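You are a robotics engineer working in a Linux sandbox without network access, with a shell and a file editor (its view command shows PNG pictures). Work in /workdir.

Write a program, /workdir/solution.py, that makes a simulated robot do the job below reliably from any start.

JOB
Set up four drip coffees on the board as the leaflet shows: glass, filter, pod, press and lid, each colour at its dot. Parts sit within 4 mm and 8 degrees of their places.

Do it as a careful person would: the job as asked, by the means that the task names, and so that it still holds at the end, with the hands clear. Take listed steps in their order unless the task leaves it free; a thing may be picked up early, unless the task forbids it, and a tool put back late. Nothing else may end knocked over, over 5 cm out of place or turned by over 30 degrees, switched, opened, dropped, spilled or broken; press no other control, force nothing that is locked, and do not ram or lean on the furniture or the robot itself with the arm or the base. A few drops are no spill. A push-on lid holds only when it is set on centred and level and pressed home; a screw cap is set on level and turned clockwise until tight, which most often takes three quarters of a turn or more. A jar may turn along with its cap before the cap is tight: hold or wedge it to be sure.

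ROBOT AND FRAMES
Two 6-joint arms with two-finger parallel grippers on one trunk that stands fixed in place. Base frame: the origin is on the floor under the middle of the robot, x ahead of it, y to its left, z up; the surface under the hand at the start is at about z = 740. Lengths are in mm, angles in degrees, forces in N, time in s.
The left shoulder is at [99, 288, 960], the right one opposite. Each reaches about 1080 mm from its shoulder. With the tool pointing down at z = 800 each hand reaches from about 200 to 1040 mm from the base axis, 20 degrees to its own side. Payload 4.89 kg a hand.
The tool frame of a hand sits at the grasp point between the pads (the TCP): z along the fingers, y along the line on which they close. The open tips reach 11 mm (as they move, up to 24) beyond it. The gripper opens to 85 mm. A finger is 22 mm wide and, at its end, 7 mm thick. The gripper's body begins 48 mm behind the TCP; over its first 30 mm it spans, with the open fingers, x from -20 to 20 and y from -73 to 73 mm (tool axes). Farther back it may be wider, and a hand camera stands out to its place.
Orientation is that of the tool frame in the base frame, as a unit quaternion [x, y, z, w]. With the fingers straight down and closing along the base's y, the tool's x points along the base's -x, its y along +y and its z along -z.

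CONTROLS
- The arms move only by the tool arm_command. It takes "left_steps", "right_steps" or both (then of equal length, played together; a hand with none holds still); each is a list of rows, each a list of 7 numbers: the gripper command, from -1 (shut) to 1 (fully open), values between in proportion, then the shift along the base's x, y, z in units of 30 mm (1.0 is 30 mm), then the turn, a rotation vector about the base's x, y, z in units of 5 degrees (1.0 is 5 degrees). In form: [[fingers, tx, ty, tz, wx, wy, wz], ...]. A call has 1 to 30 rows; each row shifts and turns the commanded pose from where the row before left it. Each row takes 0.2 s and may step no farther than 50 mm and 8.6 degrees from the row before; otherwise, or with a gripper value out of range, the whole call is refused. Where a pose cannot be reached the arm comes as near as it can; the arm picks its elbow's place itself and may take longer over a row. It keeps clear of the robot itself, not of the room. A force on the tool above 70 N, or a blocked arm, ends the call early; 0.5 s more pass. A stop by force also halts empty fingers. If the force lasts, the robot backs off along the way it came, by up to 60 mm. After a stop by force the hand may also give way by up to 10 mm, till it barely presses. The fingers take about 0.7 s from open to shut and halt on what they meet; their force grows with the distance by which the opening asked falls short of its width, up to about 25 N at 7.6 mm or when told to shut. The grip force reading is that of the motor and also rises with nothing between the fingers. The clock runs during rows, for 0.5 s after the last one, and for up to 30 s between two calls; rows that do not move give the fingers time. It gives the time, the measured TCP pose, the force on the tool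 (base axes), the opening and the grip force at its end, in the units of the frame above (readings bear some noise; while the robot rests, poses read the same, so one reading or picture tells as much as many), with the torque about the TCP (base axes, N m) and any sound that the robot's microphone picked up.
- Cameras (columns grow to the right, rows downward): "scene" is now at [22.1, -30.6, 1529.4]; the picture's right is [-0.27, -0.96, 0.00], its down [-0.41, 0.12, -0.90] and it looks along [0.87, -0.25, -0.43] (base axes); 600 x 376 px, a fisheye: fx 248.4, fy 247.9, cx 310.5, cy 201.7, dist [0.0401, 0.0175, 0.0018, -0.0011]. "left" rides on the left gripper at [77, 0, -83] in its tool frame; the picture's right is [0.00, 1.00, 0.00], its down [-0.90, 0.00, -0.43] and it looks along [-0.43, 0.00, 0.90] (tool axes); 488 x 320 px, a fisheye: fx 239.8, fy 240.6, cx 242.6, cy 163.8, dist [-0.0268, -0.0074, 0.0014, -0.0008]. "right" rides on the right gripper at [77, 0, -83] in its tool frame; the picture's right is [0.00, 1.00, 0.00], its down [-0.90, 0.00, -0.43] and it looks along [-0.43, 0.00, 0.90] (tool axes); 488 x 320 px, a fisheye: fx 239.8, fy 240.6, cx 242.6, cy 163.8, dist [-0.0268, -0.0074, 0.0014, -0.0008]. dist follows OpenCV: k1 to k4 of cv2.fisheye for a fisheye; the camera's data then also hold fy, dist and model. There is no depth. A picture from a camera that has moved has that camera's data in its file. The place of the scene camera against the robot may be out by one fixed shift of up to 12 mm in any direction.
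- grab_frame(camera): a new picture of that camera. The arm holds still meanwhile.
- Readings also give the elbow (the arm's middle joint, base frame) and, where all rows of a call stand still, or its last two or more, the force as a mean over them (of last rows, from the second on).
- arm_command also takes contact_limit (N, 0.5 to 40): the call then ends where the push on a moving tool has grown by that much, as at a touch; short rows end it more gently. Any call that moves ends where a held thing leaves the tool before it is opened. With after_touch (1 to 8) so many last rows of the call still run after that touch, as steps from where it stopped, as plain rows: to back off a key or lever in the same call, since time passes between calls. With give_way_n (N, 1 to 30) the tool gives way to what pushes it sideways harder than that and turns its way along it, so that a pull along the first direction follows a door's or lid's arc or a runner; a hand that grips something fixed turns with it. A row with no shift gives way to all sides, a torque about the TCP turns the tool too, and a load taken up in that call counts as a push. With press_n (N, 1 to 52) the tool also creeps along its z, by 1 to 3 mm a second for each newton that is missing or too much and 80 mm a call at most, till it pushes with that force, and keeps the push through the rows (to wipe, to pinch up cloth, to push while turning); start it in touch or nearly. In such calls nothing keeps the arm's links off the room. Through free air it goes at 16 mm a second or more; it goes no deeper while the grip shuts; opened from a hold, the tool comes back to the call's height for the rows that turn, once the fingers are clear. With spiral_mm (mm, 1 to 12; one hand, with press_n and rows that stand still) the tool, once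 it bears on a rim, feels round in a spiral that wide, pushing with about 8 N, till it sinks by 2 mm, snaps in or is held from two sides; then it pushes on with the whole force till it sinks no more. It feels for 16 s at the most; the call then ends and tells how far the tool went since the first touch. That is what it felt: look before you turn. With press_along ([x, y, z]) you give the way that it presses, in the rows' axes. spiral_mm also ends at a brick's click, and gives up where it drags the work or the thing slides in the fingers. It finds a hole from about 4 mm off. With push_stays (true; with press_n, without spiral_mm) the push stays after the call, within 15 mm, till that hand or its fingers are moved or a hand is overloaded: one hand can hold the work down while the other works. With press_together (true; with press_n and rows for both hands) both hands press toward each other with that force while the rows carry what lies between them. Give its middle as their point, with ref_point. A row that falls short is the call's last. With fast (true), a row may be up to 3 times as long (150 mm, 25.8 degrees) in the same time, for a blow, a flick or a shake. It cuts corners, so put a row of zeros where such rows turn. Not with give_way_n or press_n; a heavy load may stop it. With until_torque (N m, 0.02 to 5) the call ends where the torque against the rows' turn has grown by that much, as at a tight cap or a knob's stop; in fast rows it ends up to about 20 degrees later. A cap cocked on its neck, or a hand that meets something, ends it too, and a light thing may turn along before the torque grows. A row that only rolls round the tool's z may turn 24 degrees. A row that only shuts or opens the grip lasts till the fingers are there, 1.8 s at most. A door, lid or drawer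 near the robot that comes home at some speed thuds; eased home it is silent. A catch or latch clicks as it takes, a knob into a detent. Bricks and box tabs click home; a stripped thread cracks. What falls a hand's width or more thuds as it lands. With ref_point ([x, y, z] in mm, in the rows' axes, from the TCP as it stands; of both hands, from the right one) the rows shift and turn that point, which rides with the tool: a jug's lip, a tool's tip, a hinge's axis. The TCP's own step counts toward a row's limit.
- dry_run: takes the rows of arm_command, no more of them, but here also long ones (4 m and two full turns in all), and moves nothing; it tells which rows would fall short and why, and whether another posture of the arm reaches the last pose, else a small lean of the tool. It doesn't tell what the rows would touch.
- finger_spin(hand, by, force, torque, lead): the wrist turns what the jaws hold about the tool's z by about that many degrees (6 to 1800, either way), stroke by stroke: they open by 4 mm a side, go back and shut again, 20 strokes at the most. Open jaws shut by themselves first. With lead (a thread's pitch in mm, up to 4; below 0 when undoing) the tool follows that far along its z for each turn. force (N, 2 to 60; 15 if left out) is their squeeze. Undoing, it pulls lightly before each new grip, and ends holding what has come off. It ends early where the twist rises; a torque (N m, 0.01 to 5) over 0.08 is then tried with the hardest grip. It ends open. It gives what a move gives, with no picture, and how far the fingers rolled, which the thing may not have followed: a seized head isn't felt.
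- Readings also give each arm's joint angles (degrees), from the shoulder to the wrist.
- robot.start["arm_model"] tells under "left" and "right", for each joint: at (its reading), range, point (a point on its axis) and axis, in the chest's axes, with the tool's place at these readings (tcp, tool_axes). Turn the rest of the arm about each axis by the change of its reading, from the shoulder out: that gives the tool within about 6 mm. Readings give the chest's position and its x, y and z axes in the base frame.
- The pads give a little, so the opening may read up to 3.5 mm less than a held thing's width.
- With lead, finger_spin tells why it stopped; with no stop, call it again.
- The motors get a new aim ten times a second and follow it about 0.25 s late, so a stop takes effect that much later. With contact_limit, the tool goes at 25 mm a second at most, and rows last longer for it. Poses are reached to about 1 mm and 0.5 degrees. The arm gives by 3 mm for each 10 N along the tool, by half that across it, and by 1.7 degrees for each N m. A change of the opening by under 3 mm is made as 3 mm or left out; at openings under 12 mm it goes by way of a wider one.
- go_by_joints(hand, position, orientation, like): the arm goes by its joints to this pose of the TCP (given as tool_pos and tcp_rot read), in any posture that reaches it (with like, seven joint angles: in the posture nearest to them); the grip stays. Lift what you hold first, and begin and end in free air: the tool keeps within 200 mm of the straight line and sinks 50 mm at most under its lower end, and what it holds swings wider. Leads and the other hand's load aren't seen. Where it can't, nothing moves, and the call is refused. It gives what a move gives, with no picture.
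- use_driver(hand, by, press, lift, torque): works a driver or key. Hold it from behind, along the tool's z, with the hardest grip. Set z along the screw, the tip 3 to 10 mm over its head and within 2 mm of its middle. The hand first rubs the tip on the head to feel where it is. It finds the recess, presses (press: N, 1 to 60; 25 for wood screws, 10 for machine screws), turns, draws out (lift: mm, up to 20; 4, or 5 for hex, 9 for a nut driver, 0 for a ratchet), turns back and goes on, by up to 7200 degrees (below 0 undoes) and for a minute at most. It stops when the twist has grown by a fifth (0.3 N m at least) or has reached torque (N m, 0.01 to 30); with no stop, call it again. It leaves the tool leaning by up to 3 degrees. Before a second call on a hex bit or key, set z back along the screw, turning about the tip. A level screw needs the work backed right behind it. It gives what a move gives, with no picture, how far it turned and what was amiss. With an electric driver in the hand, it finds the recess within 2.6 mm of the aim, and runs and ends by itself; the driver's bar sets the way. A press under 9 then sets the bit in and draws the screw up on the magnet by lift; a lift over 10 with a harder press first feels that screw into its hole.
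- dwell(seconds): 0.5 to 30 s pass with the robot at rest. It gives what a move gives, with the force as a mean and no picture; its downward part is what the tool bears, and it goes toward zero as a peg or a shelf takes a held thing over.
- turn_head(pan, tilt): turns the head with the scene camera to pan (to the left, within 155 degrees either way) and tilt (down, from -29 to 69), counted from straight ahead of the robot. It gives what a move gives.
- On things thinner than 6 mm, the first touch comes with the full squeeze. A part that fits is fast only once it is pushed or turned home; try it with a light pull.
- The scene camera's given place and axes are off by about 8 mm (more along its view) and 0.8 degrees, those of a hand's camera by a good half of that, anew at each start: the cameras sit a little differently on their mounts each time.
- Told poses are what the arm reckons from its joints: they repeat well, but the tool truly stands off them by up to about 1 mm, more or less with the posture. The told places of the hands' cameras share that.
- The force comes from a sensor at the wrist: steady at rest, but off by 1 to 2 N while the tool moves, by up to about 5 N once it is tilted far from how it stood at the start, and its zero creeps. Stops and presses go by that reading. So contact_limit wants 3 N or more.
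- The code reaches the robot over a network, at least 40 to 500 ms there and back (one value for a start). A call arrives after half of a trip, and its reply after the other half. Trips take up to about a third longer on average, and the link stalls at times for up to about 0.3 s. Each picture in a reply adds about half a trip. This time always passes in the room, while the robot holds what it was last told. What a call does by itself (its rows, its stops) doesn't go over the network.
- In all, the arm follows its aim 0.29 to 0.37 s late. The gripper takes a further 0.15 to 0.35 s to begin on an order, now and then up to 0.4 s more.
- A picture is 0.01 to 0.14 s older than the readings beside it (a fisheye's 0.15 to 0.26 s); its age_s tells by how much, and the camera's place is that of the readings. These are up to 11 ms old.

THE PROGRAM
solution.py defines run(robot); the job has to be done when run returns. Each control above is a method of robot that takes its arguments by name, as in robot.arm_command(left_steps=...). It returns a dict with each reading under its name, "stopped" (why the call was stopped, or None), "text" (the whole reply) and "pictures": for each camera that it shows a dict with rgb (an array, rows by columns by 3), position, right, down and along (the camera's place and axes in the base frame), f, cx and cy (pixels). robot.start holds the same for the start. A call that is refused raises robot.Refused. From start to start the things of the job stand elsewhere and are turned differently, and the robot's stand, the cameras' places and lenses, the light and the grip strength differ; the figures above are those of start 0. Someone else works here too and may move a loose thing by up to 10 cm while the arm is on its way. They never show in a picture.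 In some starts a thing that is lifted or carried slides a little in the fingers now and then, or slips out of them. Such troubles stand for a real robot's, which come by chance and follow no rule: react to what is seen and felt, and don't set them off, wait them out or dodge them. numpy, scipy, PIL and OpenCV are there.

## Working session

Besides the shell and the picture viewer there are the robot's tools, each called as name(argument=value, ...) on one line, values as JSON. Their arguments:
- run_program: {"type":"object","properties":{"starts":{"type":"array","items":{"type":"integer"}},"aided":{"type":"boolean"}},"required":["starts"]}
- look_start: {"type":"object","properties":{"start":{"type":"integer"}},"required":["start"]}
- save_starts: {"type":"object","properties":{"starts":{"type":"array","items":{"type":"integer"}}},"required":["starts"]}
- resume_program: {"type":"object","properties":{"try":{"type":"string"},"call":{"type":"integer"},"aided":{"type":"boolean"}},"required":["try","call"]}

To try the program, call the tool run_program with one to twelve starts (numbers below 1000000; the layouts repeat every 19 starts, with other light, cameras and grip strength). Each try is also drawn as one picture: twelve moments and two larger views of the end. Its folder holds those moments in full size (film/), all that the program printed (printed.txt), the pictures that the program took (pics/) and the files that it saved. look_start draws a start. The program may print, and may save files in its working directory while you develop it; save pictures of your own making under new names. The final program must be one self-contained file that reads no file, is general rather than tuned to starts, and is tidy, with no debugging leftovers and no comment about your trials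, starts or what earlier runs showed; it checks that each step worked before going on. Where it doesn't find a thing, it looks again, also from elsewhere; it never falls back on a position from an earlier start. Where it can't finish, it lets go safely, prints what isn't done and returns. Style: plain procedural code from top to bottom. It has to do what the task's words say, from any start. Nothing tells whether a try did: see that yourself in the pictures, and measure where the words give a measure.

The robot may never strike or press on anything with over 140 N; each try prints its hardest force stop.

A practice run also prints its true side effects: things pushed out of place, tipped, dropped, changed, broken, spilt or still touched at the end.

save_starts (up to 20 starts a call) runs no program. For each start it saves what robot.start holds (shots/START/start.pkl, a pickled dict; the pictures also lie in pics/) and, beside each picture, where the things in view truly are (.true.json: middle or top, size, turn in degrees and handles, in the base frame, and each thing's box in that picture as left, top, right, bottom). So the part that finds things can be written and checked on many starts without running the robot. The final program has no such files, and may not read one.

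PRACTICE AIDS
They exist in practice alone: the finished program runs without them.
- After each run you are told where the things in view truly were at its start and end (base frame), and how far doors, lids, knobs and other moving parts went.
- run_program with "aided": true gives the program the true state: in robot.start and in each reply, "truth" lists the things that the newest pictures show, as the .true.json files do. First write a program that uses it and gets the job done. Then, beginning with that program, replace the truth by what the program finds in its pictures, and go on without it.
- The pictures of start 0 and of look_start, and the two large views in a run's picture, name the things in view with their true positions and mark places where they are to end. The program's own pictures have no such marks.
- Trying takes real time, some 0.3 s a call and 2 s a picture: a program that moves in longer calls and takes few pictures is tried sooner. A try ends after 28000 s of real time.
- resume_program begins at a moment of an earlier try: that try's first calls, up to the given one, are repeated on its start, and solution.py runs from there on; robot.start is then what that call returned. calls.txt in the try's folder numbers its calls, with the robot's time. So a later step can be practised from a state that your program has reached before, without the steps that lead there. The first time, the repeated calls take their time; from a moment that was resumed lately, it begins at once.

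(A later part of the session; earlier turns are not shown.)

```bash
cd /workdir && ls -la . src dev runs | head -100 && wc -l src/*.py && cat src/a_head.py src/b_motion.py
```

```text
.:
total 104
drwxr-xr-x 11 agent agent  4096 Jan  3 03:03 .
drwxr-xr-x 22 root  root   4096 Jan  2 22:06 ..
drwxr-xr-x  2 agent agent  4096 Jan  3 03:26 __pycache__
drwxr-xr-x  2 agent agent  4096 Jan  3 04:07 dev
drwxr-xr-x  2 agent agent  4096 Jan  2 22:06 pics
drwxr-xr-x 37 agent agent  4096 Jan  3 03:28 runs
drwxr-xr-x 21 agent agent  4096 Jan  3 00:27 shots
-rw-r--r--  1 agent agent 58518 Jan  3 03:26 solution.py
drwxr-xr-x  2 agent agent  4096 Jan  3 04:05 src
drwxr-xr-x  2 agent agent  4096 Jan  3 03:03 src_v1
drwxr-xr-x  3 agent agent  4096 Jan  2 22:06 start0
drwxr-xr-x  2 agent agent  4096 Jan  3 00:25 view

dev:
total 132
drwxr-xr-x  2 agent agent 4096 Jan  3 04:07 .
drwxr-xr-x 11 agent agent 4096 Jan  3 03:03 ..
-rwxr-xr-x  1 agent agent  171 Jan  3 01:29 build.sh
-rw-r--r--  1 agent agent 2602 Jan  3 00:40 cal0.py
-rw-r--r--  1 agent agent  978 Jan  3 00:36 cam.py
-rw-r--r--  1 agent agent 1739 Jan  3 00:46 collect_run.py
-rw-r--r--  1 agent agent 2132 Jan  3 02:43 common.py
-rw-r--r--  1 agent agent 2373 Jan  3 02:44 evid.py
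-rw-r--r--  1 agent agent  802 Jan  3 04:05 fallen.py
-rw-r--r--  1 agent agent  589 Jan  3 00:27 lay.py
-rw-r--r--  1 agent agent 1620 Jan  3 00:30 lib0.py
-rw-r--r--  1 agent agent  595 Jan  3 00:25 mont.py
-rw-r--r--  1 agent agent  543 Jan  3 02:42 moves.py
-rw-r--r--  1 agent agent 1223 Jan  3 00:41 ov0.py
-rw-r--r--  1 agent agent 2761 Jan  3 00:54 prof.py
-rw-r--r--  1 agent agent  803 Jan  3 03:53 summ.py
-rw-r--r--  1 agent agent  301 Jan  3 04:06 sv.py
-rw-r--r--  1 agent agent 2537 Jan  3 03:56 t_acc.py
-rw-r--r--  1 agent agent 1915 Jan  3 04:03 t_acc2.py
-rw-r--r--  1 agent agent 1024 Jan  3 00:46 t_board.py
-rw-r--r--  1 agent agent  784 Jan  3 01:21 t_det.py
-rw-r--r--  1 agent agent 1304 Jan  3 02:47 t_hand.py
-rw-r--r--  1 agent agent  830 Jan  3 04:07 t_leaf.py
-rw-r--r--  1 agent agent 1307 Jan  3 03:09 t_plan.py
-rw-r--r--  1 agent agent 1711 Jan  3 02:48 t_q.py
-rw-r--r--  1 agent agent 1055 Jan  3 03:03 t_q2.py
-rw-r--r--  1 agent agent  983 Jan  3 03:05 t_q3.py
-rw-r--r--  1 agent agent 1493 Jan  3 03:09 t_q4.py
-rw-r--r--  1 agent agent  227 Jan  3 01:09 t_sc.py
-rw-r--r--  1 agent agent  715 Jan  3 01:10 t_sc2.py
-rw-r--r--  1 agent agent 1492 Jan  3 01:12 t_sc3.py
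-rw-r--r--  1 agent agent 4175 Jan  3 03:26 tracer.py

runs:
total 148
drwxr-xr-x 37 agent agent 4096 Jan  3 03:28 .
drwxr-xr-x 11 agent agent 4096 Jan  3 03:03 ..
drwxr-xr-x  3 agent agent 4096 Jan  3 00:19 002_start1
drwxr-xr-x  4 agent agent 4096 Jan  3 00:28 004_start0
drwxr-xr-x  4 agent agent 4096 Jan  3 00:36 005_start0
drwxr-xr-x  4 agent agent 4096 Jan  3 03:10 006_start100
drwxr-xr-x  4 agent agent 4096 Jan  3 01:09 006_start101
drwxr-xr-x  4 agent agent 4096 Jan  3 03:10 006_start102
drwxr-xr-x  4 agent agent 4096 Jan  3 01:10 006_start103
drwxr-xr-x  4 agent agent 4096 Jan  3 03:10 006_start104
drwxr-xr-x  4 agent agent 4096 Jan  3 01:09 006_start95
drwxr-xr-x  4 agent agent 4096 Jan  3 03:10 006_start96
drwxr-xr-x  4 agent agent 4096 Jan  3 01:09 006_start97
drwxr-xr-x  4 agent agent 4096 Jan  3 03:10 006_start98
drwxr-xr-x  4 agent agent 4096 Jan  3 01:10 006_start99
drwxr-xr-x  4 agent agent 4096 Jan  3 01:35 007_start105
drwxr-xr-x  4 agent agent 4096 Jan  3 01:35 007_start106
drwxr-xr-x  4 agent agent 4096 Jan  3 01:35 007_start107
drwxr-xr-x  4 agent agent 4096 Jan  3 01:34 007_start108
drwxr-xr-x  4 agent agent 4096 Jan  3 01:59 008_start105
drwxr-xr-x  4 agent agent 4096 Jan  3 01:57 008_start106
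drwxr-xr-x  4 agent agent 4096 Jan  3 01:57 008_start107
drwxr-xr-x  4 agent agent 4096 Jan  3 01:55 008_start108
drwxr-xr-x  4 agent agent 4096 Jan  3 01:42 008_start109
drwxr-xr-x  4 agent agent 4096 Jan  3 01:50 008_start110
drwxr-xr-x  4 agent agent 4096 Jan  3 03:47 009_start111
drwxr-xr-x  4 agent agent 4096 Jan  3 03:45 009_start112
drwxr-xr-x  4 agent agent 4096 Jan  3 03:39 009_start113
drwxr-xr-x  4 agent agent 4096 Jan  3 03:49 009_start114
drwxr-xr-x  4 agent agent 4096 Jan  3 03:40 009_start115
drwxr-xr-x  4 agent agent 4096 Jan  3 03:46 009_start116
drwxr-xr-x  4 agent agent 4096 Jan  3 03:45 009_start117
drwxr-xr-x  4 agent agent 4096 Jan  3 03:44 009_start118
drwxr-xr-x  4 agent agent 4096 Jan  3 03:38 009_start119
drwxr-xr-x  4 agent agent 4096 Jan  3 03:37 009_start120
drwxr-xr-x  4 agent agent 4096 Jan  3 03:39 009_start121
drwxr-xr-x  4 agent agent 4096 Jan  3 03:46 009_start122

src:
total 72
drwxr-xr-x  2 agent agent  4096 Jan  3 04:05 .
drwxr-xr-x 11 agent agent  4096 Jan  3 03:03 ..
-rw-r--r--  1 agent agent  3512 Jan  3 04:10 a_head.py
-rw-r--r--  1 agent agent  5077 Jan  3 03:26 b_motion.py
-rw-r--r--  1 agent agent  7804 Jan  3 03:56 c_pictures.py
-rw-r--r--  1 agent agent  6146 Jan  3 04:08 d_board.py
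-rw-r--r--  1 agent agent 16149 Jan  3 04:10 e_parts.py
-rw-r--r--  1 agent agent  7989 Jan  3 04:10 f_plan.py
   67 src/a_head.py
  111 src/b_motion.py
  150 src/c_pictures.py
  127 src/d_board.py
  307 src/e_parts.py
  135 src/f_plan.py
  249 src/g_job.py
 1146 total
"""Set up four drip coffees: glasses, filters, pods, presses and lids, in the leaflet's order.

Lengths are in mm and angles in degrees, in the robot's base frame, unless noted.
"""
import itertools

import cv2
import numpy as np
from scipy.ndimage import gaussian_filter1d, maximum_filter
from scipy.optimize import least_squares, linear_sum_assignment
from scipy.spatial.transform import Rotation, Slerp

HANDS = {"left": 1, "right": -1}
UP = np.array([0.0, 0.0, 1.0])
TABLE_Z = 740.0
CAMERA_AT = np.array([77.0, 0.0, -83.0])
CAMERA_ALONG = np.array([-0.43, 0.0, 0.90])
SHOULDER = np.array([60.0, 420.0, 960.0])
WRIST_BEHIND, WRIST_ASIDE, WRIST_LINK = 242.0, 134.0, 100.0
MOST_STRETCH, MOST_ROLL = 805.0, 166.0

BOARD_TOP, BOARD_HALF = 18.5, (62.0, 208.0)
RING_PITCH, RING_RADIUS, RING_TOP = 98.0, 32.45, 30.0
DOT_AHEAD, DOT_RADIUS = 52.1, 10.4
LEAFLET_HALF, LEAFLET_RIDGE, LEAFLET_LEAN = 207.0, 133.0, 25.0

STEPS = ("glass", "filter", "pod", "press", "lid")
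HUES = {"red": 355.0, "yellow": 42.0, "green": 140.0, "blue": 218.0}

# Each part is round. Its body is made of cones (lower radius, upper radius, bottom, top), the widest first.
BODIES = {
    "glass": [(27.5, 29.8, 0.0, 85.4)],
    "filter": [(40.6, 40.6, 7.0, 8.3), (26.0, 26.0, 0.0, 7.0), (28.0, 28.0, 8.3, 62.7)],
    "pod": [(24.0, 24.0, 0.0, 19.0)],
    "press": [(24.3, 24.3, 0.0, 5.0), (5.8, 5.8, 20.0, 34.3)],
    "lid": [(29.7, 29.7, 7.0, 9.5), (25.0, 25.0, 0.0, 7.0), (7.4, 7.4, 14.0, 28.4)],
}
# Seen upright from above, its outline is made of (radius, height, points of that circle, kind of edge).
OUTLINES = {
    "glass": [(28.9, 85.4, "all", "light line"), (27.5, 1.5, "near", "fall")]
             + [(27.5 + 0.03 * z, z, "sides", "fall") for z in (10.0, 20.0, 30.0, 40.0, 50.0, 60.0)],
    "filter": [(40.55, 8.3, "all", "step"), (28.05, 62.7, "far", "step"), (26.95, 62.9, "near", "step")]
              + [(28.0, z, "sides", "step") for z in (30.0, 40.0, 50.0)],
    "pod": [(12.7, 19.3, "all", "step"), (5.5, 19.1, "all", "step"), (24.0, 4.0, "near", "step"),
            (22.8, 18.0, "far", "step")],
    "press": [(24.25, 5.0, "all", "step"), (4.95, 34.3, "all", "step"), (5.8, 27.0, "sides", "step"),
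              (19.25, 5.0, "all", "holes"), (12.8, 5.0, "all", "holes")],
    "lid": [(29.7, 9.0, "all", "step"), (7.5, 14.5, "near", "step"), (7.3, 28.3, "far", "step"),
            (7.5, 21.0, "sides", "step")],
}
# How well a picture has to match that outline for the part to count as seen.
LEAST_MATCH = {"glass": 0.42, "filter": 0.55, "pod": 0.45, "press": 0.4, "lid": 0.55}
# Heights of its foot over the table: where it meets the rim of the part below, and where it comes to rest.
ENTRIES = {"glass": 30.0, "filter": 103.3, "pod": 158.0, "press": 158.0, "lid": 158.0}
SEATS = {"glass": 18.1, "filter": 96.1, "pod": 105.0, "press": 123.1, "lid": 151.5}
# How it is held: the width there, the height of the fingertips over its foot, how far from the tips
# its axis crosses the pads, the openings to come with and to let go with, and the most the hand may lean.
GRIPS = {
    "glass": dict(width=59.2, tips=52.0, inset=15.0, come=82.0, leave=74.0, lean=36),
    "filter": dict(width=55.8, tips=30.0, inset=15.0, come=78.0, leave=70.0, lean=36),
    "pod": dict(width=48.3, tips=7.0, inset=4.0, come=68.0, leave=60.0, lean=24),
    "press": dict(width=11.9, tips=19.0, inset=6.5, come=40.0, leave=19.0, lean=18),
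    "lid": dict(width=15.0, tips=14.0, inset=6.0, come=42.0, leave=30.0, lean=30),
}

arms = {}
world = {}


# ---------------------------------------------------------------- moving the arms

def about_z(angle):
    return Rotation.from_euler("z", angle, degrees=True).as_matrix()


def tool_axes(yaw, lean=0.0):
    """Fingers down and jaws level; the camera trails the heading yaw, the tips lean towards it."""
    return about_z(yaw) @ Rotation.from_euler("y", 180.0 - lean, degrees=True).as_matrix()


def tip_reach(opening):
    """How far the fingertips stand beyond the TCP at this opening."""
    return np.sqrt(57.15 ** 2 - (opening / 2 - 5.0) ** 2) - 32.0


def posture(hand, points, axes):
    """For tool poses: the arm's heading, its stretch, its last joint's roll and the places of the joints before that."""
    side = HANDS[hand]
    shoulder = SHOULDER * (1, side, 1)
    wrist = points - WRIST_BEHIND * axes[..., 2] - shoulder
    aside = np.arcsin(WRIST_ASIDE / np.maximum(np.hypot(wrist[..., 0], wrist[..., 1]), WRIST_ASIDE))
    heading = np.arctan2(wrist[..., 1], wrist[..., 0]) + side * aside
    across = np.stack([-np.sin(heading), np.cos(heading), 0 * heading], -1)
    link = np.cross(axes[..., 2], across)
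    link /= np.linalg.norm(link, axis=-1, keepdims=True)
    joints = np.stack([wrist - WRIST_LINK * link + share * side * WRIST_ASIDE * across for share in (0, 0.5, 1)], -2)
    roll = np.arctan2(-(axes[..., 1] * link).sum(-1), -(axes[..., 0] * link).sum(-1))
    return np.degrees(heading), np.linalg.norm(joints[..., 2, :], axis=-1), np.degrees(roll), joints + shoulder


def within_reach(hand, point, axes):
    """The point, drawn in towards the shoulder if the arm is too short for it."""
    heading, stretch, _, _ = posture(hand, point, axes)
    return point - about_z(heading)[:, 0] * 1.1 * max(stretch - MOST_STRETCH, 0.0)


def wound_yaw(hand, point, axes):
    """The tool's yaw, counted the way round that the last joint can take."""
    heading, _, roll, _ = posture(hand, point, axes)
    return heading + roll + (np.degrees(np.arctan2(-axes[0, 1], axes[1, 1])) - heading - roll + 180) % 360 - 180


def route(hand, point, axes, step):
    """Poses on the straight way from the arm's present aim, itself included, to this pose."""
    start, start_axes = arms[hand]["aim"]
    yaws = wound_yaw(hand, start, start_axes), wound_yaw(hand, point, axes)
    tilts = Rotation.from_matrix([about_z(-yaws[0]) @ start_axes, about_z(-yaws[1]) @ axes])
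    turn = abs(yaws[1] - yaws[0]) + np.degrees((tilts[0].inv() * tilts[1]).magnitude())
    shares = np.linspace(0.0, 1.0, int(max(np.linalg.norm(point - start) / step, turn / 8.0)) + 2)
    return (start + np.outer(shares, point - start),
            about_z(np.interp(shares, (0, 1), yaws)[:, None]) @ Slerp((0, 1), tilts)(shares).as_matrix())


def rows_to(hand, point, axes, step):
    points, frames = route(hand, point, axes, step)
    turns = Rotation.from_matrix(frames[1:] @ frames[:-1].transpose(0, 2, 1)).as_rotvec(degrees=True)
    fingers = np.full(len(turns), arms[hand]["asked"] / 42.5 - 1.0)
    return np.column_stack([fingers, np.diff(points, axis=0) / 30.0, turns / 5.0]).tolist()


def note(reply):
    """Keep the readings of a reply."""
    for hand, arm in arms.items():
        arm["at"] = np.array(reply[hand + "_tool_pos"], float)
        arm["axes"] = Rotation.from_quat(reply[hand + "_tcp_rot"]).as_matrix()
        arm["opening"] = float(reply[hand + "_opening"])


def move(robot, goals, step=45.0, **options):
    """Go straight to goals, {hand: (point, axes)}; tells whether the hands got there without a stop."""
    rows = {hand: rows_to(hand, *goal, step) for hand, goal in goals.items()}
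    length = max(len(r) for r in rows.values())
    for r in rows.values():
        r += [[r[0][0]] + [0.0] * 6] * (length - len(r))
    for first in range(0, length, 30):
        reply = robot.arm_command(**{hand + "_steps": r[first:first + 30] for hand, r in rows.items()}, **options)
        note(reply)
        if reply["stopped"]:
            break
    arrived = True
    for hand, (point, axes) in goals.items():
        arm = arms[hand]
        there = np.linalg.norm(arm["at"] - point) < 6.0 and np.trace(axes.T @ arm["axes"]) > 2.997
        there = there and not reply["stopped"]
        arm["aim"] = (point, axes) if there else (arm["at"], arm["axes"])
        arrived = arrived and there
    return arrived


def rise(robot, hand, by):
    point, axes = arms[hand]["aim"]
    return move(robot, {hand: (within_reach(hand, point + by * UP, axes), axes)}, step=20.0)


def feel_to(robot, hand, point, axes, limit=6.0, step=5.0):
    """Go slowly to a pose, but stop at a touch; tells whether the hand got there untouched."""
    return move(robot, {hand: (point, axes)}, step=step, contact_limit=limit)


def set_fingers(robot, hand, opening):
    arms[hand]["asked"] = opening
    note(robot.arm_command(**{hand + "_steps": [[opening / 42.5 - 1.0] + [0.0] * 6]}))


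def camera_pose(place, yaw, lean):
    """The tool pose that puts the hand's camera at place."""
    axes = tool_axes(yaw, lean)
    return np.asarray(place, float) - axes @ CAMERA_AT, axes
```

```bash
cd /workdir && cat src/c_pictures.py src/d_board.py src/e_parts.py
```

```text
# ---------------------------------------------------------------- pictures

LINE_COLOURS = {"dark line": (-0.4, -0.4, -0.2), "grey line": (-0.5, 0.0, 1.0), "light line": (0.3, 0.4, 0.3),
                "holes": (-0.9, -1.2, -0.9)}


def project(view, points):
    """Pixel (column, row) of points, by the fisheye model."""
    q = (np.asarray(points) - view["origin"]) @ view["frame"].T
    radius = np.hypot(q[..., 0], q[..., 1]) + 1e-6
    angle = np.minimum(np.arctan2(radius, q[..., 2]), 1.5)
    k, a2 = view["dist"], angle * angle
    scale = angle * (1 + a2 * (k[0] + a2 * (k[1] + a2 * (k[2] + a2 * k[3])))) / radius
    return np.stack([view["cx"] + view["f"] * scale * q[..., 0], view["cy"] + view["fy"] * scale * q[..., 1]], -1)


def sample(image, pixels, smooth=cv2.INTER_LINEAR):
    grid = pixels.reshape(-1, pixels.shape[-2], 2).astype(np.float32)
    return cv2.remap(image, grid, None, smooth).reshape(pixels.shape[:-1] + image.shape[2:])


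def is_clear(view, pixels):
    return sample(view["clear"], pixels) > 0.99


def mounted(view, mount):
    """The view with its camera shifted and turned by the mount's error (mm, radians)."""
    told = np.array([view["right"], view["down"], view["along"]], float)
    frame = Rotation.from_rotvec(mount[3:]).as_matrix().T @ told
    return dict(view, origin=view["position"] + mount[:3] @ told, frame=frame)


def finger_blocks(opening):
    """Corners of convex blocks that enclose the two fingers, in the tool's frame."""
    face, tip = opening / 2, tip_reach(opening)
    pad = [(11.5, face, tip), (11.5, face + 7, tip), (11.5, face, tip - 39), (11.5, face + 8, tip - 39)]
    back = [(8, face + 7, tip - 4), (8, face + 15, tip - 22), (8, face + 16, tip - 39), (8, face + 7, tip - 39)]
    link = [(14, face + 1, tip - 41), (14, face + 30, tip - 45), (16, 55, -75), (16, 5, -80)]
    return [np.array([(sx * x, sy * y, z) for x, y, z in block for sx in (-1, 1)], float)
            for block in (pad, back, link) for sy in (-1, 1)]


def without(view, blocks, margin=2):
    """The view with the pixels behind these convex blocks marked as not clear."""
    hidden = np.zeros(view["clear"].shape, np.uint8)
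    for corners in blocks:
        hull = cv2.convexHull(np.round(project(view, corners)).astype(np.int32))
        cv2.fillConvexPoly(hidden, hull, 1)
    hidden = cv2.dilate(hidden, np.ones((2 * margin + 1, 2 * margin + 1), np.uint8))
    return dict(view, clear=view["clear"] * (hidden == 0))


def edge_directions(image):
    """Cosine and sine of twice the direction in which edges run at each pixel, near zero where there is none."""
    image = cv2.GaussianBlur(image, (0, 0), 0.7)
    gx, gy = cv2.Sobel(image, -1, 1, 0, scale=0.125), cv2.Sobel(image, -1, 0, 1, scale=0.125)
    xx, yy, xy = (cv2.GaussianBlur((a * b).sum(2), (0, 0), 0.6) for a, b in ((gx, gx), (gy, gy), (gx, gy)))
    return np.dstack([yy - xx, -2 * xy]) / (xx + yy + 1e-4)[..., None]


def prepared(view):
    """The view with its camera's mount corrected, and the fingers and the lens's edge masked."""
    view = mounted(view, arms[view["hand"]]["mount"])
    rows, columns = np.indices(view["rgb"].shape[:2])
    inside = np.hypot(columns - view["cx"], rows - view["cy"]) < 0.97 * view["f"]
    inside[:3], inside[-3:] = False, False
    view["clear"] = inside.astype(np.float32)
    view["log"] = np.log(view["rgb"].astype(np.float32) + 20.0)
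    view["edges"] = edge_directions(view["log"])
    return without(view, [view["tool"] + b @ view["axes"].T for b in finger_blocks(view["opening"])], 4)


def look(robot, hand):
    arm = arms[hand]
    picture = robot.grab_frame(camera=hand)["pictures"][hand]
    return prepared(dict(picture, hand=hand, tool=arm["at"], axes=arm["axes"], opening=arm["opening"]))


def ground_grid(low, high, cell):
    """Points (x, y) of a grid, with x along its rows and y along its columns."""
    xs, ys = (np.arange(low[i], high[i], cell, dtype=np.float32) for i in (0, 1))
    return np.stack(np.meshgrid(xs, ys, indexing="ij"), -1)


def plane_pixels(view, grid, z):
    return project(view, np.dstack([grid, np.full(grid.shape[:2], z, np.float32)]))


def peaks(score, grid, spacing, least):
    """Local maxima of a score over a grid as (score, point), the best first."""
    size = int(spacing / (grid[1, 0, 0] - grid[0, 0, 0])) * 2 + 1
    found = np.argwhere((score == maximum_filter(score, size)) & (score > least))
    return sorted(((float(score[i, j]), grid[i, j].astype(float)) for i, j in found), key=lambda p: -p[0])


def edge_response(profiles, look_for, zoom):
    """How strongly the sought edge shows along colour profiles that run outwards, a quarter pixel a sample."""
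    if look_for == "step":
        return 3.0 * np.linalg.norm(gaussian_filter1d(profiles, 3.2, axis=1, order=1), axis=2)
    if look_for == "fall":
        return -12.0 * gaussian_filter1d(profiles.mean(2), 4.0, axis=1, order=1)
    line = profiles @ np.float32(LINE_COLOURS[look_for])
    return 2.0 * (gaussian_filter1d(line, 3.6 * zoom, axis=1) - gaussian_filter1d(line, 8.0 * zoom, axis=1))


def seek_edges(view, points, tangents, look_for, reach):
    """Search across the projected curve; gives the pixels found, their normals and their weights."""
    pixels = project(view, points)
    along = project(view, points + 0.5 * tangents) - project(view, points - 0.5 * tangents)
    zoom = max(1.0, np.linalg.norm(along, axis=1).mean() / 1.3)
    along /= np.linalg.norm(along, axis=1)[:, None] + 1e-9
    normals = np.stack([-along[:, 1], along[:, 0]], 1)
    offsets = np.arange(-reach - 8.0, reach + 8.01, 0.25)
    across = pixels[:, None] + offsets[None, :, None] * normals[:, None]
    profiles = np.mean([sample(view["log"], across + side * along[:, None], cv2.INTER_CUBIC) for side in (-1, 0, 1)], 0)
    response = edge_response(profiles, look_for, zoom)
    crest = (response >= np.roll(response, 1, 1)) & (response > np.roll(response, -1, 1)) & (abs(offsets) <= reach)
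    liking = np.where(crest, response / (abs(response) + 0.1) * np.exp(-0.5 * (offsets / reach) ** 2), 0.0)
    index, best = np.arange(len(pixels)), np.clip(liking.argmax(1), 1, len(offsets) - 2)
    before, top, after = (response[index, best + i] for i in (-1, 0, 1))
    fine = np.clip(0.5 * (before - after) / np.minimum(before - 2 * top + after, -1e-9), -1, 1)
    found = pixels + (offsets[best] + 0.25 * fine)[:, None] * normals
    strength = np.maximum(top, 0.0) * (liking.max(1) > 0) * is_clear(view, found) * is_clear(view, pixels)
    return found, normals, strength / (strength + 0.02)


def fit_curves(curves, start, prior, reaches):
    """Fit parameters so that curves(parameters), a list of (view, points, tangents, look_for), lie on edges.

    Gives the parameters and how well the points in sight then lie on edges (0 to 1).
    """
    def misses(v):
        pixels = np.concatenate([project(view, points) for view, points, _, _ in curves(v)])
        return ((pixels - found) * normals).sum(1)

    def residuals(v):
        return np.concatenate([misses(v) * weights, prior(v)])

    values = np.array(start, float)
    for reach in reaches:
        found, normals, strength = map(np.concatenate, zip(*[seek_edges(*curve, reach) for curve in curves(values)]))
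        for _ in range(3):
            weights = strength / np.hypot(1.0, misses(values) * 3.0 / reach)
            base = residuals(values)
            slopes = np.stack([(residuals(values + step) - base) / 1e-3 for step in np.eye(len(values)) * 1e-3], 1)
            values = values - np.linalg.lstsq(slopes, base, rcond=None)[0]
    in_view = sum(is_clear(view, project(view, points)).sum() for view, points, _, _ in curves(values))
    return values, (strength * np.exp(-0.5 * (misses(values) / 0.8) ** 2)).sum() / max(in_view, 0.3 * len(strength))


# ---------------------------------------------------------------- the board and the cameras' mounts

def board_axes(board):
    """Unit vectors from the dots towards the rings, and along the row of rings."""
    c, s = np.cos(board[2]), np.sin(board[2])
    return np.array([c, s]), np.array([-s, c])


def ring_centres(board):
    return board[:2] + np.outer((np.arange(4) - 1.5) * RING_PITCH, board_axes(board)[1])


def dot_centres(board):
    return ring_centres(board) - DOT_AHEAD * board_axes(board)[0]


def circles(centres, z, radius, count):
    """Points and tangents of level circles."""
    angle = np.arange(count) * 2 * np.pi / count
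    out = np.stack([np.cos(angle), np.sin(angle), 0 * angle], 1)
    points = np.concatenate([np.append(centre, z) + radius * out for centre in centres])
    return points, np.tile(np.cross(UP, out), (len(centres), 1))


def board_curves(view, board, rings=True):
    curves = [(view, *circles(dot_centres(board), TABLE_Z + BOARD_TOP, DOT_RADIUS, 20), "dark line")]
    if rings:
        curves.append((view, *circles(ring_centres(board), TABLE_Z + RING_TOP, RING_RADIUS, 32), "grey line"))
    return curves


def circle_score(view, grid, z, radius):
    """For each grid point: how well the edges on the plane z follow a circle around it (-1 to 1)."""
    cell = grid[1, 0, 0] - grid[0, 0, 0]
    pixels = plane_pixels(view, grid, z)
    image = cv2.GaussianBlur(sample(view["log"], pixels), (0, 0), 0.8)
    gx, gy = np.gradient(image, axis=0), np.gradient(image, axis=1)
    scale = is_clear(view, pixels) / ((gx * gx + gy * gy).sum(2) + 0.001)
    half = int(radius / cell) + 4
    dx, dy = np.mgrid[-half:half + 1, -half:half + 1] * cell
    band = np.exp(-0.5 * ((np.hypot(dx, dy) - radius) / 2.0) ** 2)
    angle = 2 * np.arctan2(dy, dx)
    return sum(cv2.filter2D((field * scale).astype(np.float32), -1, band * wave / band.sum(),
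                            borderType=cv2.BORDER_CONSTANT)
               for field, wave in (((gx * gx - gy * gy).sum(2), np.cos(angle)), (2 * (gx * gy).sum(2), np.sin(angle))))


def spot_board(view):
    """Rough board pose (x, y, turn in radians) in one view, with its score."""
    cell, low = 2.0, view["origin"][:2] - (200.0, 450.0)
    grid = ground_grid(low, low + (600.0, 900.0), cell)
    dots = circle_score(view, grid, TABLE_Z + BOARD_TOP, DOT_RADIUS)
    rings = circle_score(view, grid, TABLE_Z + RING_TOP, RING_RADIUS)
    best = (0.0, None)
    for (_, dot), turn, index in itertools.product(peaks(dots, grid, 30.0, 0.3)[:10], range(-60, 61), range(4)):
        board = np.array([0.0, 0.0, np.radians(turn)])
        board[:2] = dot - dot_centres(board)[index]
        score = (sample(dots, (dot_centres(board) - low)[:, ::-1] / cell).mean()
                 + sample(rings, (ring_centres(board) - low)[:, ::-1] / cell).mean()) / 2
        if score > best[0]:
            best = (score, board)
    return best


def board_marks(board):
    """The middles of the four dots and of the four rings' tops."""
    return np.column_stack([np.vstack([dot_centres(board), ring_centres(board)]),
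                            TABLE_Z + np.repeat([BOARD_TOP, RING_TOP], 4)])


def spot_marks(view, board):
    """The pixels at which the board's marks show, given its rough pose, and how sure each of them is."""
    pixels, sure = [], []
    for mark, radius in zip(board_marks(board), np.repeat([DOT_RADIUS, RING_RADIUS], 4)):
        grid = ground_grid(mark[:2] - 70.0, mark[:2] + 70.0, 1.0)
        score = circle_score(view, grid, mark[2], radius) * (np.linalg.norm(grid - mark[:2], axis=2) < 30.0)
        pixels.append(project(view, np.append(grid[np.unravel_index(score.argmax(), score.shape)], mark[2])))
        sure.append(score.max() > 0.55)
    return np.array(pixels), np.array(sure)


def fit_mount(views, board):
    """Fit the board's pose and one camera's mount error; also gives the quality of the fit."""
    def prior(v):
        return np.concatenate([v[3:6] / 10.0, v[6:] / 0.02])

    def misses(v):
        return np.concatenate([((project(mounted(view, v[3:]), board_marks(v[:3])) - pixels)[sure]).ravel()
                               for view, (pixels, sure) in zip(views, marks)] + [2.0 * prior(v)])

    def curves(v):
        return [curve for view in views for curve in board_curves(mounted(view, v[3:]), v[:3])]

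    marks = [spot_marks(view, board) for view in views]
    rough = least_squares(misses, [*board, 0, 0, 0, 0, 0, 0], loss="soft_l1", x_scale="jac").x
    values, quality = fit_curves(curves, rough, prior, (3, 3, 2, 2))
    return values[:3], values[3:], quality


def fit_board(views, board):
    """Fit the board's pose to calibrated views; also gives the quality of the fit."""
    def curves(v):
        return [curve for view in views for curve in board_curves(view, v)]

    return fit_curves(curves, board, lambda v: (v - board) / (4.0, 4.0, 0.002), (4, 3, 2))


def find_leaflet(views, board):
    """The pose (x, y, turn in radians) of the middle of the white leaflet's foot, which stands behind the board."""
    cell, low = 3.0, board[:2] + (60.0, -480.0)
    grid = ground_grid(low, low + (400.0, 960.0), cell)
    total, count = np.zeros(grid.shape[:2], np.float32), np.full(grid.shape[:2], 1e-3, np.float32)
    for view in views:
        pixels = plane_pixels(view, grid, TABLE_Z + 2.0)
        near = is_clear(view, pixels) & (np.linalg.norm(grid - view["origin"][:2], axis=2) < 550.0)
        total += near * np.float32(sample(view["log"], pixels).min(2) - np.log(arms[view["hand"]]["table"].min() + 20.0))
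        count += near
    light, best = np.clip(total / count, 0.0, 0.3), (-1.0, None)
    for turn in np.radians(np.arange(-25.0, 25.0, 0.5)):
        places = board[:2] + (grid - board[:2]) @ np.array(board_axes((0.0, 0.0, turn)))
        turned = sample(light, (places - low)[..., ::-1] / cell)
        score = cv2.blur(turned[4:] - turned[:-4], (int(2 * LEAFLET_HALF / cell), 3), borderType=cv2.BORDER_CONSTANT)
        if score.max() > best[0]:
            best = (score.max(), np.append(places[2:-2][np.unravel_index(score.argmax(), score.shape)], turn))
    return best[1]


# ---------------------------------------------------------------- finding the parts

LEAST_VOTES = {"glass": 0.25, "filter": 0.5, "pod": 0.5, "press": 0.3, "lid": 0.5}


def bearings(radius, which, distance, spacing):
    """Angles (radians) of a circle's points, counted from the direction of the camera."""
    if which == "sides":
        angle = np.arccos(np.minimum(radius / distance, 1.0))
        return [angle, -angle]
    count = 2 * max(int(np.pi * radius / spacing), 4)
    angles = (np.arange(count) + 0.5) * 2 * np.pi / count - np.pi
    return [a for a in angles if which == "all" or (which == "near") == (abs(a) < np.pi / 2)]


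def in_sight(kind, radius, height, angle, distance, eye_height):
    """Whether the part's own core leaves this point of its outline in sight."""
    _, core, _, top = BODIES[kind][-1]
    if radius <= core + 1.0:
        return np.ones(np.broadcast(angle, distance).shape, bool)
    x, y = radius * np.cos(angle), radius * np.sin(angle)
    dx, dy = distance - x, -y
    share = np.clip(-(x * dx + y * dy) / (dx * dx + dy * dy + 1e-6), 0.0, (top - height) / max(eye_height - height, 1.0))
< truncated lines 303-306 >
...ok_for):
    """The sought edges on the plane z, as terms (constant, cosine, sine) of their direction, and where it is clear."""
    def slope(image, dx, dy):
        return cv2.Sobel(image, -1, dy, dx, ksize=3, scale=0.125 * (dx + dy))

    pixels = plane_pixels(view, grid, z)
    image = cv2.GaussianBlur(sample(view["log"], pixels), (0, 0), 0.8)
    if look_for == "step":
        gx, gy, add = slope(image, 1, 0), slope(image, 0, 1), np.ones(3, np.float32)
        xx, yy, xy = (gx * gx) @ add, (gy * gy) @ add, (gx * gy) @ add
        terms = np.dstack([0 * xx, xx - yy, 2 * xy]) / (xx + yy + 2e-4)[..., None]
    else:
        grey = image @ np.float32(LINE_COLOURS["light line"])
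        gx, gy = slope(grey, 1, 0), slope(grey, 0, 1)
        if look_for == "fall":
            terms = np.dstack([0 * gx, -gx, -gy]) / np.sqrt(gx * gx + gy * gy + 1e-4)[..., None]
        else:
            xx, yy, xy = slope(grey, 2, 0), slope(grey, 0, 2), slope(grey, 1, 1)
            size = np.sqrt(xx * xx + yy * yy + 2 * xy * xy + 0.5 * (gx * gx + gy * gy) + 1e-4)
            terms = -np.dstack([(xx + yy) / 2, (xx - yy) / 2, xy]) / size[..., None]
    return np.dstack([terms, np.ones_like(terms[..., 0])]) * is_clear(view, pixels)[..., None]


def clutter_vote(view, grid, z):
    """For each grid point: how much more detail shows close to it than around it, and the share in sight."""
    grey = cv2.GaussianBlur(view["log"].mean(2), (0, 0), 0.7)
    detail = cv2.GaussianBlur((grey - cv2.GaussianBlur(grey, (0, 0), 2.0)) ** 2, (0, 0), 1.5)
    pixels = plane_pixels(view, grid, z)
    clear = np.float32(is_clear(view, pixels))
    busy = clear * sample(detail / (detail + 2e-4), pixels)
    distance = np.hypot(*np.mgrid[-24:25, -24:25]) * (grid[1, 0, 0] - grid[0, 0, 0])
    inner, outer = (np.float32(zone / zone.sum()) for zone in (distance < 22.0, abs(distance - 40.0) < 6.0))
    seen = cv2.filter2D(clear, -1, inner)
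    around = cv2.filter2D(busy, -1, outer) / (cv2.filter2D(clear, -1, outer) + 0.01)
    return cv2.filter2D(busy, -1, inner) - seen * around, seen


def outline_votes(view, grid, foot):
    """For each kind and grid point: the summed fit of the edges to its outline, and the share in sight."""
    cell, votes = grid[1, 0, 0] - grid[0, 0, 0], {"clutter": clutter_vote(view, grid, foot + 3.0)}
    towards = view["origin"][:2].astype(np.float32) - grid
    distance = np.hypot(towards[..., 0], towards[..., 1]) + np.float32(1e-3)
    heading = np.arctan2(towards[..., 1], towards[..., 0])
    rows, columns = np.indices(distance.shape, np.float32)
    for kind in STEPS:
        fit, seen, count = np.zeros_like(distance), np.zeros_like(distance), 0
        for radius, height, which, look_for in (curve for curve in OUTLINES[kind] if curve[3] != "holes"):
            field, span = edge_field(view, grid, foot + height, look_for), np.float32(radius / cell)
            for angle in np.float32(bearings(radius, which, distance, 9.0)):
                c, s = np.cos(heading + angle), np.sin(heading + angle)
                terms = cv2.remap(field, columns + span * s, rows + span * c, cv2.INTER_LINEAR)
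                if look_for != "fall":
                    c, s = c * c - s * s, 2 * c * s
                sight = in_sight(kind, radius, height, angle, distance, float(view["origin"][2] - foot))
                fit += sight * (terms[..., 0] + terms[..., 1] * c + terms[..., 2] * s)
                seen += sight * terms[..., 3]
                count += 1
        votes[kind] = fit / count, seen / count
    return votes


def outline_scores(views, low, high, foot=TABLE_Z):
    """How well a part of each kind would match the views at each point of a grid; near views count most."""
    cell, border = 2.0, 44.0
    grid = ground_grid(np.subtract(low, border), np.add(high, border), cell)
    sums = {kind: np.zeros((2,) + grid.shape[:2], np.float32) for kind in STEPS + ("clutter",)}
    for view in views:
        first = np.maximum((view["origin"][:2] - 420.0 - grid[0, 0]) / cell, 0).astype(int)
        last = np.maximum((view["origin"][:2] + 420.0 - grid[0, 0]) / cell, 0).astype(int)
        window = np.s_[first[0]:last[0], first[1]:last[1]]
        if min(grid[window].shape[:2]) < 30:
            continue
        slant = np.linalg.norm(grid[window] - view["origin"][:2], axis=2) / (view["origin"][2] - foot)
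        for kind, vote in outline_votes(view, grid[window], foot).items():
            sums[kind][(slice(None),) + window] += np.array(vote) / (1 + slant ** 2)
    scores = {kind: fit / (seen + 0.15) for kind, (fit, seen) in sums.items()}
    scores["press"] = (scores["press"] + scores["clutter"]) / 2
    return grid, scores


def colours_at(views, points, most=3):
    """The colours of the points, from the nearest views in which they are clear."""
    colours = np.zeros((0, 3))
    for view in sorted(views, key=lambda v: np.linalg.norm(v["origin"] - points[0])):
        if len(colours) < most * len(points):
            pixels = project(view, points)
            colours = np.concatenate([colours, sample(view["rgb"], pixels)[is_clear(view, pixels)]])
    return colours


def colour_at(views, points):
    """Median hue (degrees), saturation and brightness of the points in the views, or None if none is in sight."""
    colours = colours_at(views, points)
    return cv2.cvtColor(np.float32([[np.median(colours, 0)]]), cv2.COLOR_RGB2HSV)[0, 0] if len(colours) else None


def hue_gap(hue, name):
    return abs((hue - HUES[name] + 180) % 360 - 180)


def hue_name(hue):
    return min(HUES, key=lambda name: hue_gap(hue, name))


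def part_colour(views, kind, place, foot=TABLE_Z):
    """The part's colour name ("plain" for kinds that have none), or None if its colours don't fit the kind."""
    radius, height = {"glass": (15, 45), "filter": (22, 45), "pod": (18, 18.5), "press": (16, 3), "lid": (20, 10)}[kind]
    body = colour_at(views, circles([place], foot + height, radius, 16)[0])
    if body is None:
        return None
    if kind in ("filter", "lid"):
        return hue_name(body[0]) if body[1] > 0.42 else None
    if kind == "pod":
        label = colour_at(views, circles([place], foot + height, 9.0, 16)[0])
        beige = hue_name(body[0]) == "yellow" and 0.12 < body[1] < 0.58
        return "plain" if beige and label is not None and label[2] < 0.75 * body[2] else None
    return "plain" if body[1] < 0.3 else None


def on_board(place, margin):
    return (abs(np.array(board_axes(world["board"])) @ (place - world["board"][:2])) < np.add(BOARD_HALF, margin)).all()


def table_colour(views):
    """The table's colour in one camera's views, taken from around the board."""
    points = circles([world["board"][:2]], TABLE_Z, 240.0, 60)[0]
    return np.median(colours_at(views, points, len(views)), 0)


def table_share(views, place):
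    """How much of the ground around a place looks like the table."""
    shares = []
    for view in nearest_views(views, place, 4):
        ratios = np.log((colours_at([view], circles([place], TABLE_Z, 48.0, 24)[0]) + 20) / (arms[view["hand"]]["table"] + 20))
        shares += list((abs(ratios.mean(1)) < 0.25) & (abs(ratios[:, 0] - ratios[:, 2]) < 0.06))
    return np.mean(shares) if shares else 0.0


def nearest_views(views, place, count=3):
    return sorted(views, key=lambda view: np.linalg.norm(view["origin"][:2] - place[:2]))[:count]


def best_match(views, kind, foot, axis, reach, cell):
    """The best match of such a part on a level grid around this foot, and the foot that gives it."""
    steps = np.arange(-reach, reach + cell / 2, cell)
    feet = foot + np.array([(x, y, 0.0) for x in steps for y in steps])
    scores = match(views, kind, feet, axis)
    return scores.max(), feet[scores.argmax()]


def standing_parts(views, low, high):
    """The parts that seem to stand on the table between the corners low and high, the clearest first."""
    grid, scores = outline_scores(views, low, high)
    candidates = []
    for kind, least in LEAST_VOTES.items():
        for votes, place in peaks(scores[kind], grid, 20.0, least)[:40]:
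            if (place >= low).all() and (place <= high).all() and not on_board(place, 15.0):
                colour = part_colour(views, kind, place)
                votes *= min(1.0, table_share(views, place) + 0.3) if kind in ("glass", "press") else 1.0
                if colour and votes > least:
                    score, foot = best_match(nearest_views(views, place), kind, np.append(place, TABLE_Z), UP, 3.0, 1.0)
                    if score > LEAST_MATCH[kind]:
                        candidates.append(dict(kind=kind, colour=colour, foot=foot, axis=UP, score=(score + votes) / 2))
    parts = []
    for part in sorted(candidates, key=lambda p: -p["score"]):
        if all(np.linalg.norm(part["foot"] - p["foot"]) > BODIES[part["kind"]][0][1] + BODIES[p["kind"]][0][1] - 10.0
               for p in parts):
            parts.append(part)
    return parts


def upright_curves(kind, distance, eye_height):
    """An upright part's outline for an eye at this distance from its axis and this height over its foot.

    Each curve is (look_for, rows of radius, height and angle, whether it runs along the axis).
    """
    for radius, height, which, look_for in OUTLINES[kind]:
        if which != "sides" or distance > 1.3 * radius:
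            rises = (-4.0, -2.0, 0.0, 2.0, 4.0) if which == "sides" else (0.0,)
            spots = np.array([(radius, height + rise, angle) for angle in bearings(radius, which, distance, 2.0)
                              for rise in rises])
            yield look_for, spots[in_sight(kind, radius, height, spots[:, 2], distance, eye_height)], False


def fallen_curves(kind, distance, eye_height):
    """The same for a part that lies any way: the rims and the sides of its cones, as far as it doesn't hide them."""
    rims, sides = [], []
    for low, high, bottom, top in BODIES[kind]:
        for radius, height in ((low, bottom), (high, top)):
            rims += [(radius, height, angle) for angle in bearings(radius, "all", distance, 3.0)]
        slope = (high - low) / (top - bottom)
        touch = np.arccos(np.clip((low + slope * (eye_height - bottom)) / distance, -1.0, 1.0))
        sides += [(low + slope * rise, bottom + rise, angle) for rise in np.arange(2.0, top - bottom - 1.0, 2.0)
                  for angle in (touch, -touch) if touch > 0.3]
    for spots, lengthwise in ((rims, False), (sides, True)):
        spots = np.reshape(spots, (-1, 3))
        points = np.column_stack([spots[:, 0] * np.cos(spots[:, 2]), spots[:, 0] * np.sin(spots[:, 2]), spots[:, 1]])
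        ways = (distance, 0.0, eye_height) - points
        rays = points + np.arange(0.8, 80.0, 0.8)[:, None, None] * ways / np.linalg.norm(ways, axis=1)[:, None]
        radii, heights = np.hypot(rays[..., 0], rays[..., 1]), rays[..., 2]
        hidden = [(heights > bottom) & (heights < top) & (radii < np.interp(heights, (bottom, top), (low, high)) - 0.3)
                  for low, high, bottom, top in BODIES[kind]]
        yield "step", spots[~np.any(hidden, (0, 1))], lengthwise


def outline_template(view, kind, foot, axis):
    """The part's outline as this view sees it: a list of (offsets from the foot, tangents, look_for)."""
    eye = view["origin"] - foot
    towards = eye - (eye @ axis) * axis
    distance = np.linalg.norm(towards) + 1e-6
    template = []
    for look_for, spots, lengthwise in (upright_curves if axis[2] > 0.9 else fallen_curves)(kind, distance, eye @ axis):
        if len(spots):
            out = np.outer(np.cos(spots[:, 2]), towards) + np.outer(np.sin(spots[:, 2]), np.cross(axis, towards))
            out /= distance
            tangents = np.tile(axis, (len(out), 1)) if lengthwise else np.cross(axis, out)
            template.append((spots[:, :1] * out + np.outer(spots[:, 1], axis), tangents, look_for))
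    return template


def match(views, kind, feet, axis):
    """How well the views show such a part at each of these nearby feet: about 0 if not at all, 1 at best."""
    middle, fit, seen = feet.mean(0), 0.0, 0.0
    for view in views:
        edges = [(offsets + side * np.cross(tangents, axis), tangents)
                 for offsets, tangents, look_for in outline_template(view, kind, middle, axis)
                 for side in {"light line": (-0.9, 0.9), "holes": ()}.get(look_for, (0.0,))]
        offsets, tangents = map(np.concatenate, zip(*edges))
        along = project(view, middle + offsets + 0.5 * tangents) - project(view, middle + offsets)
        angle = 2 * np.arctan2(along[:, 1], along[:, 0])
        pixels = project(view, feet[:, None] + offsets)
        clear, found = is_clear(view, pixels), sample(view["edges"], pixels)
        fit += (clear * (found[..., 0] * np.cos(angle) + found[..., 1] * np.sin(angle))).sum(1)
        seen += clear.sum(1)
    return fit / np.maximum(seen, 30.0 * len(views))


def fit_part(views, kind, foot, axis, spread, reaches, frame=np.eye(3)):
    """Fit a part's foot and axis to the views; gives them and how well it then matches.

    spread tells how far it may be off: shifts along and turns about the columns of frame (0 holds one fixed).
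    """
    spread = np.array(spread, float)
    free = np.eye(6)[spread > 0] * spread
    pivot = (GRIPS[kind]["tips"] + GRIPS[kind]["inset"]) * axis
    templates = [(view, *curve) for view in views for curve in outline_template(view, kind, foot, axis)]

    def placed(v):
        change = v @ free
        turn = Rotation.from_rotvec(frame @ change[3:], degrees=True).as_matrix()
        return foot + frame @ change[:3] + pivot - turn @ pivot, turn

    def curves(v):
        at, turn = placed(v)
        return [(view, at + offsets @ turn.T, tangents @ turn.T, edge) for view, offsets, tangents, edge in templates]

    at, turn = placed(fit_curves(curves, np.zeros(len(free)), lambda v: 2.0 * v, reaches)[0])
    return at, turn @ axis, match(views, kind, at[None], turn @ axis)[0]


def sight(view, part, reach):
    """Where a view shows the part's foot, within reach of where it should be; None if it isn't there."""
    kind, axis = part["kind"], part["axis"]
    foot = best_match([view], kind, part["foot"], axis, reach, 1.0)[1]
    foot, _, score = fit_part([view], kind, foot, axis, (3, 3, 0, 0, 0, 0), (3, 3, 2))
    return foot if score > LEAST_MATCH[kind] else None


def part_circle(foot, axis, radius, height, count=20):
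    """Points of a circle around a part's axis."""
    frame = Rotation.align_vectors([axis], [UP])[0].as_matrix()
    return foot + circles([(0.0, 0.0)], height, radius, count)[0] @ frame.T


def part_blocks(part):
    """Corners of convex blocks that enclose a part."""
    return [np.concatenate([part_circle(part["foot"], part["axis"], 1.02 * radius, height)
                            for radius, height in ((low, bottom), (high, top))])
            for low, high, bottom, top in BODIES[part["kind"]]]
```

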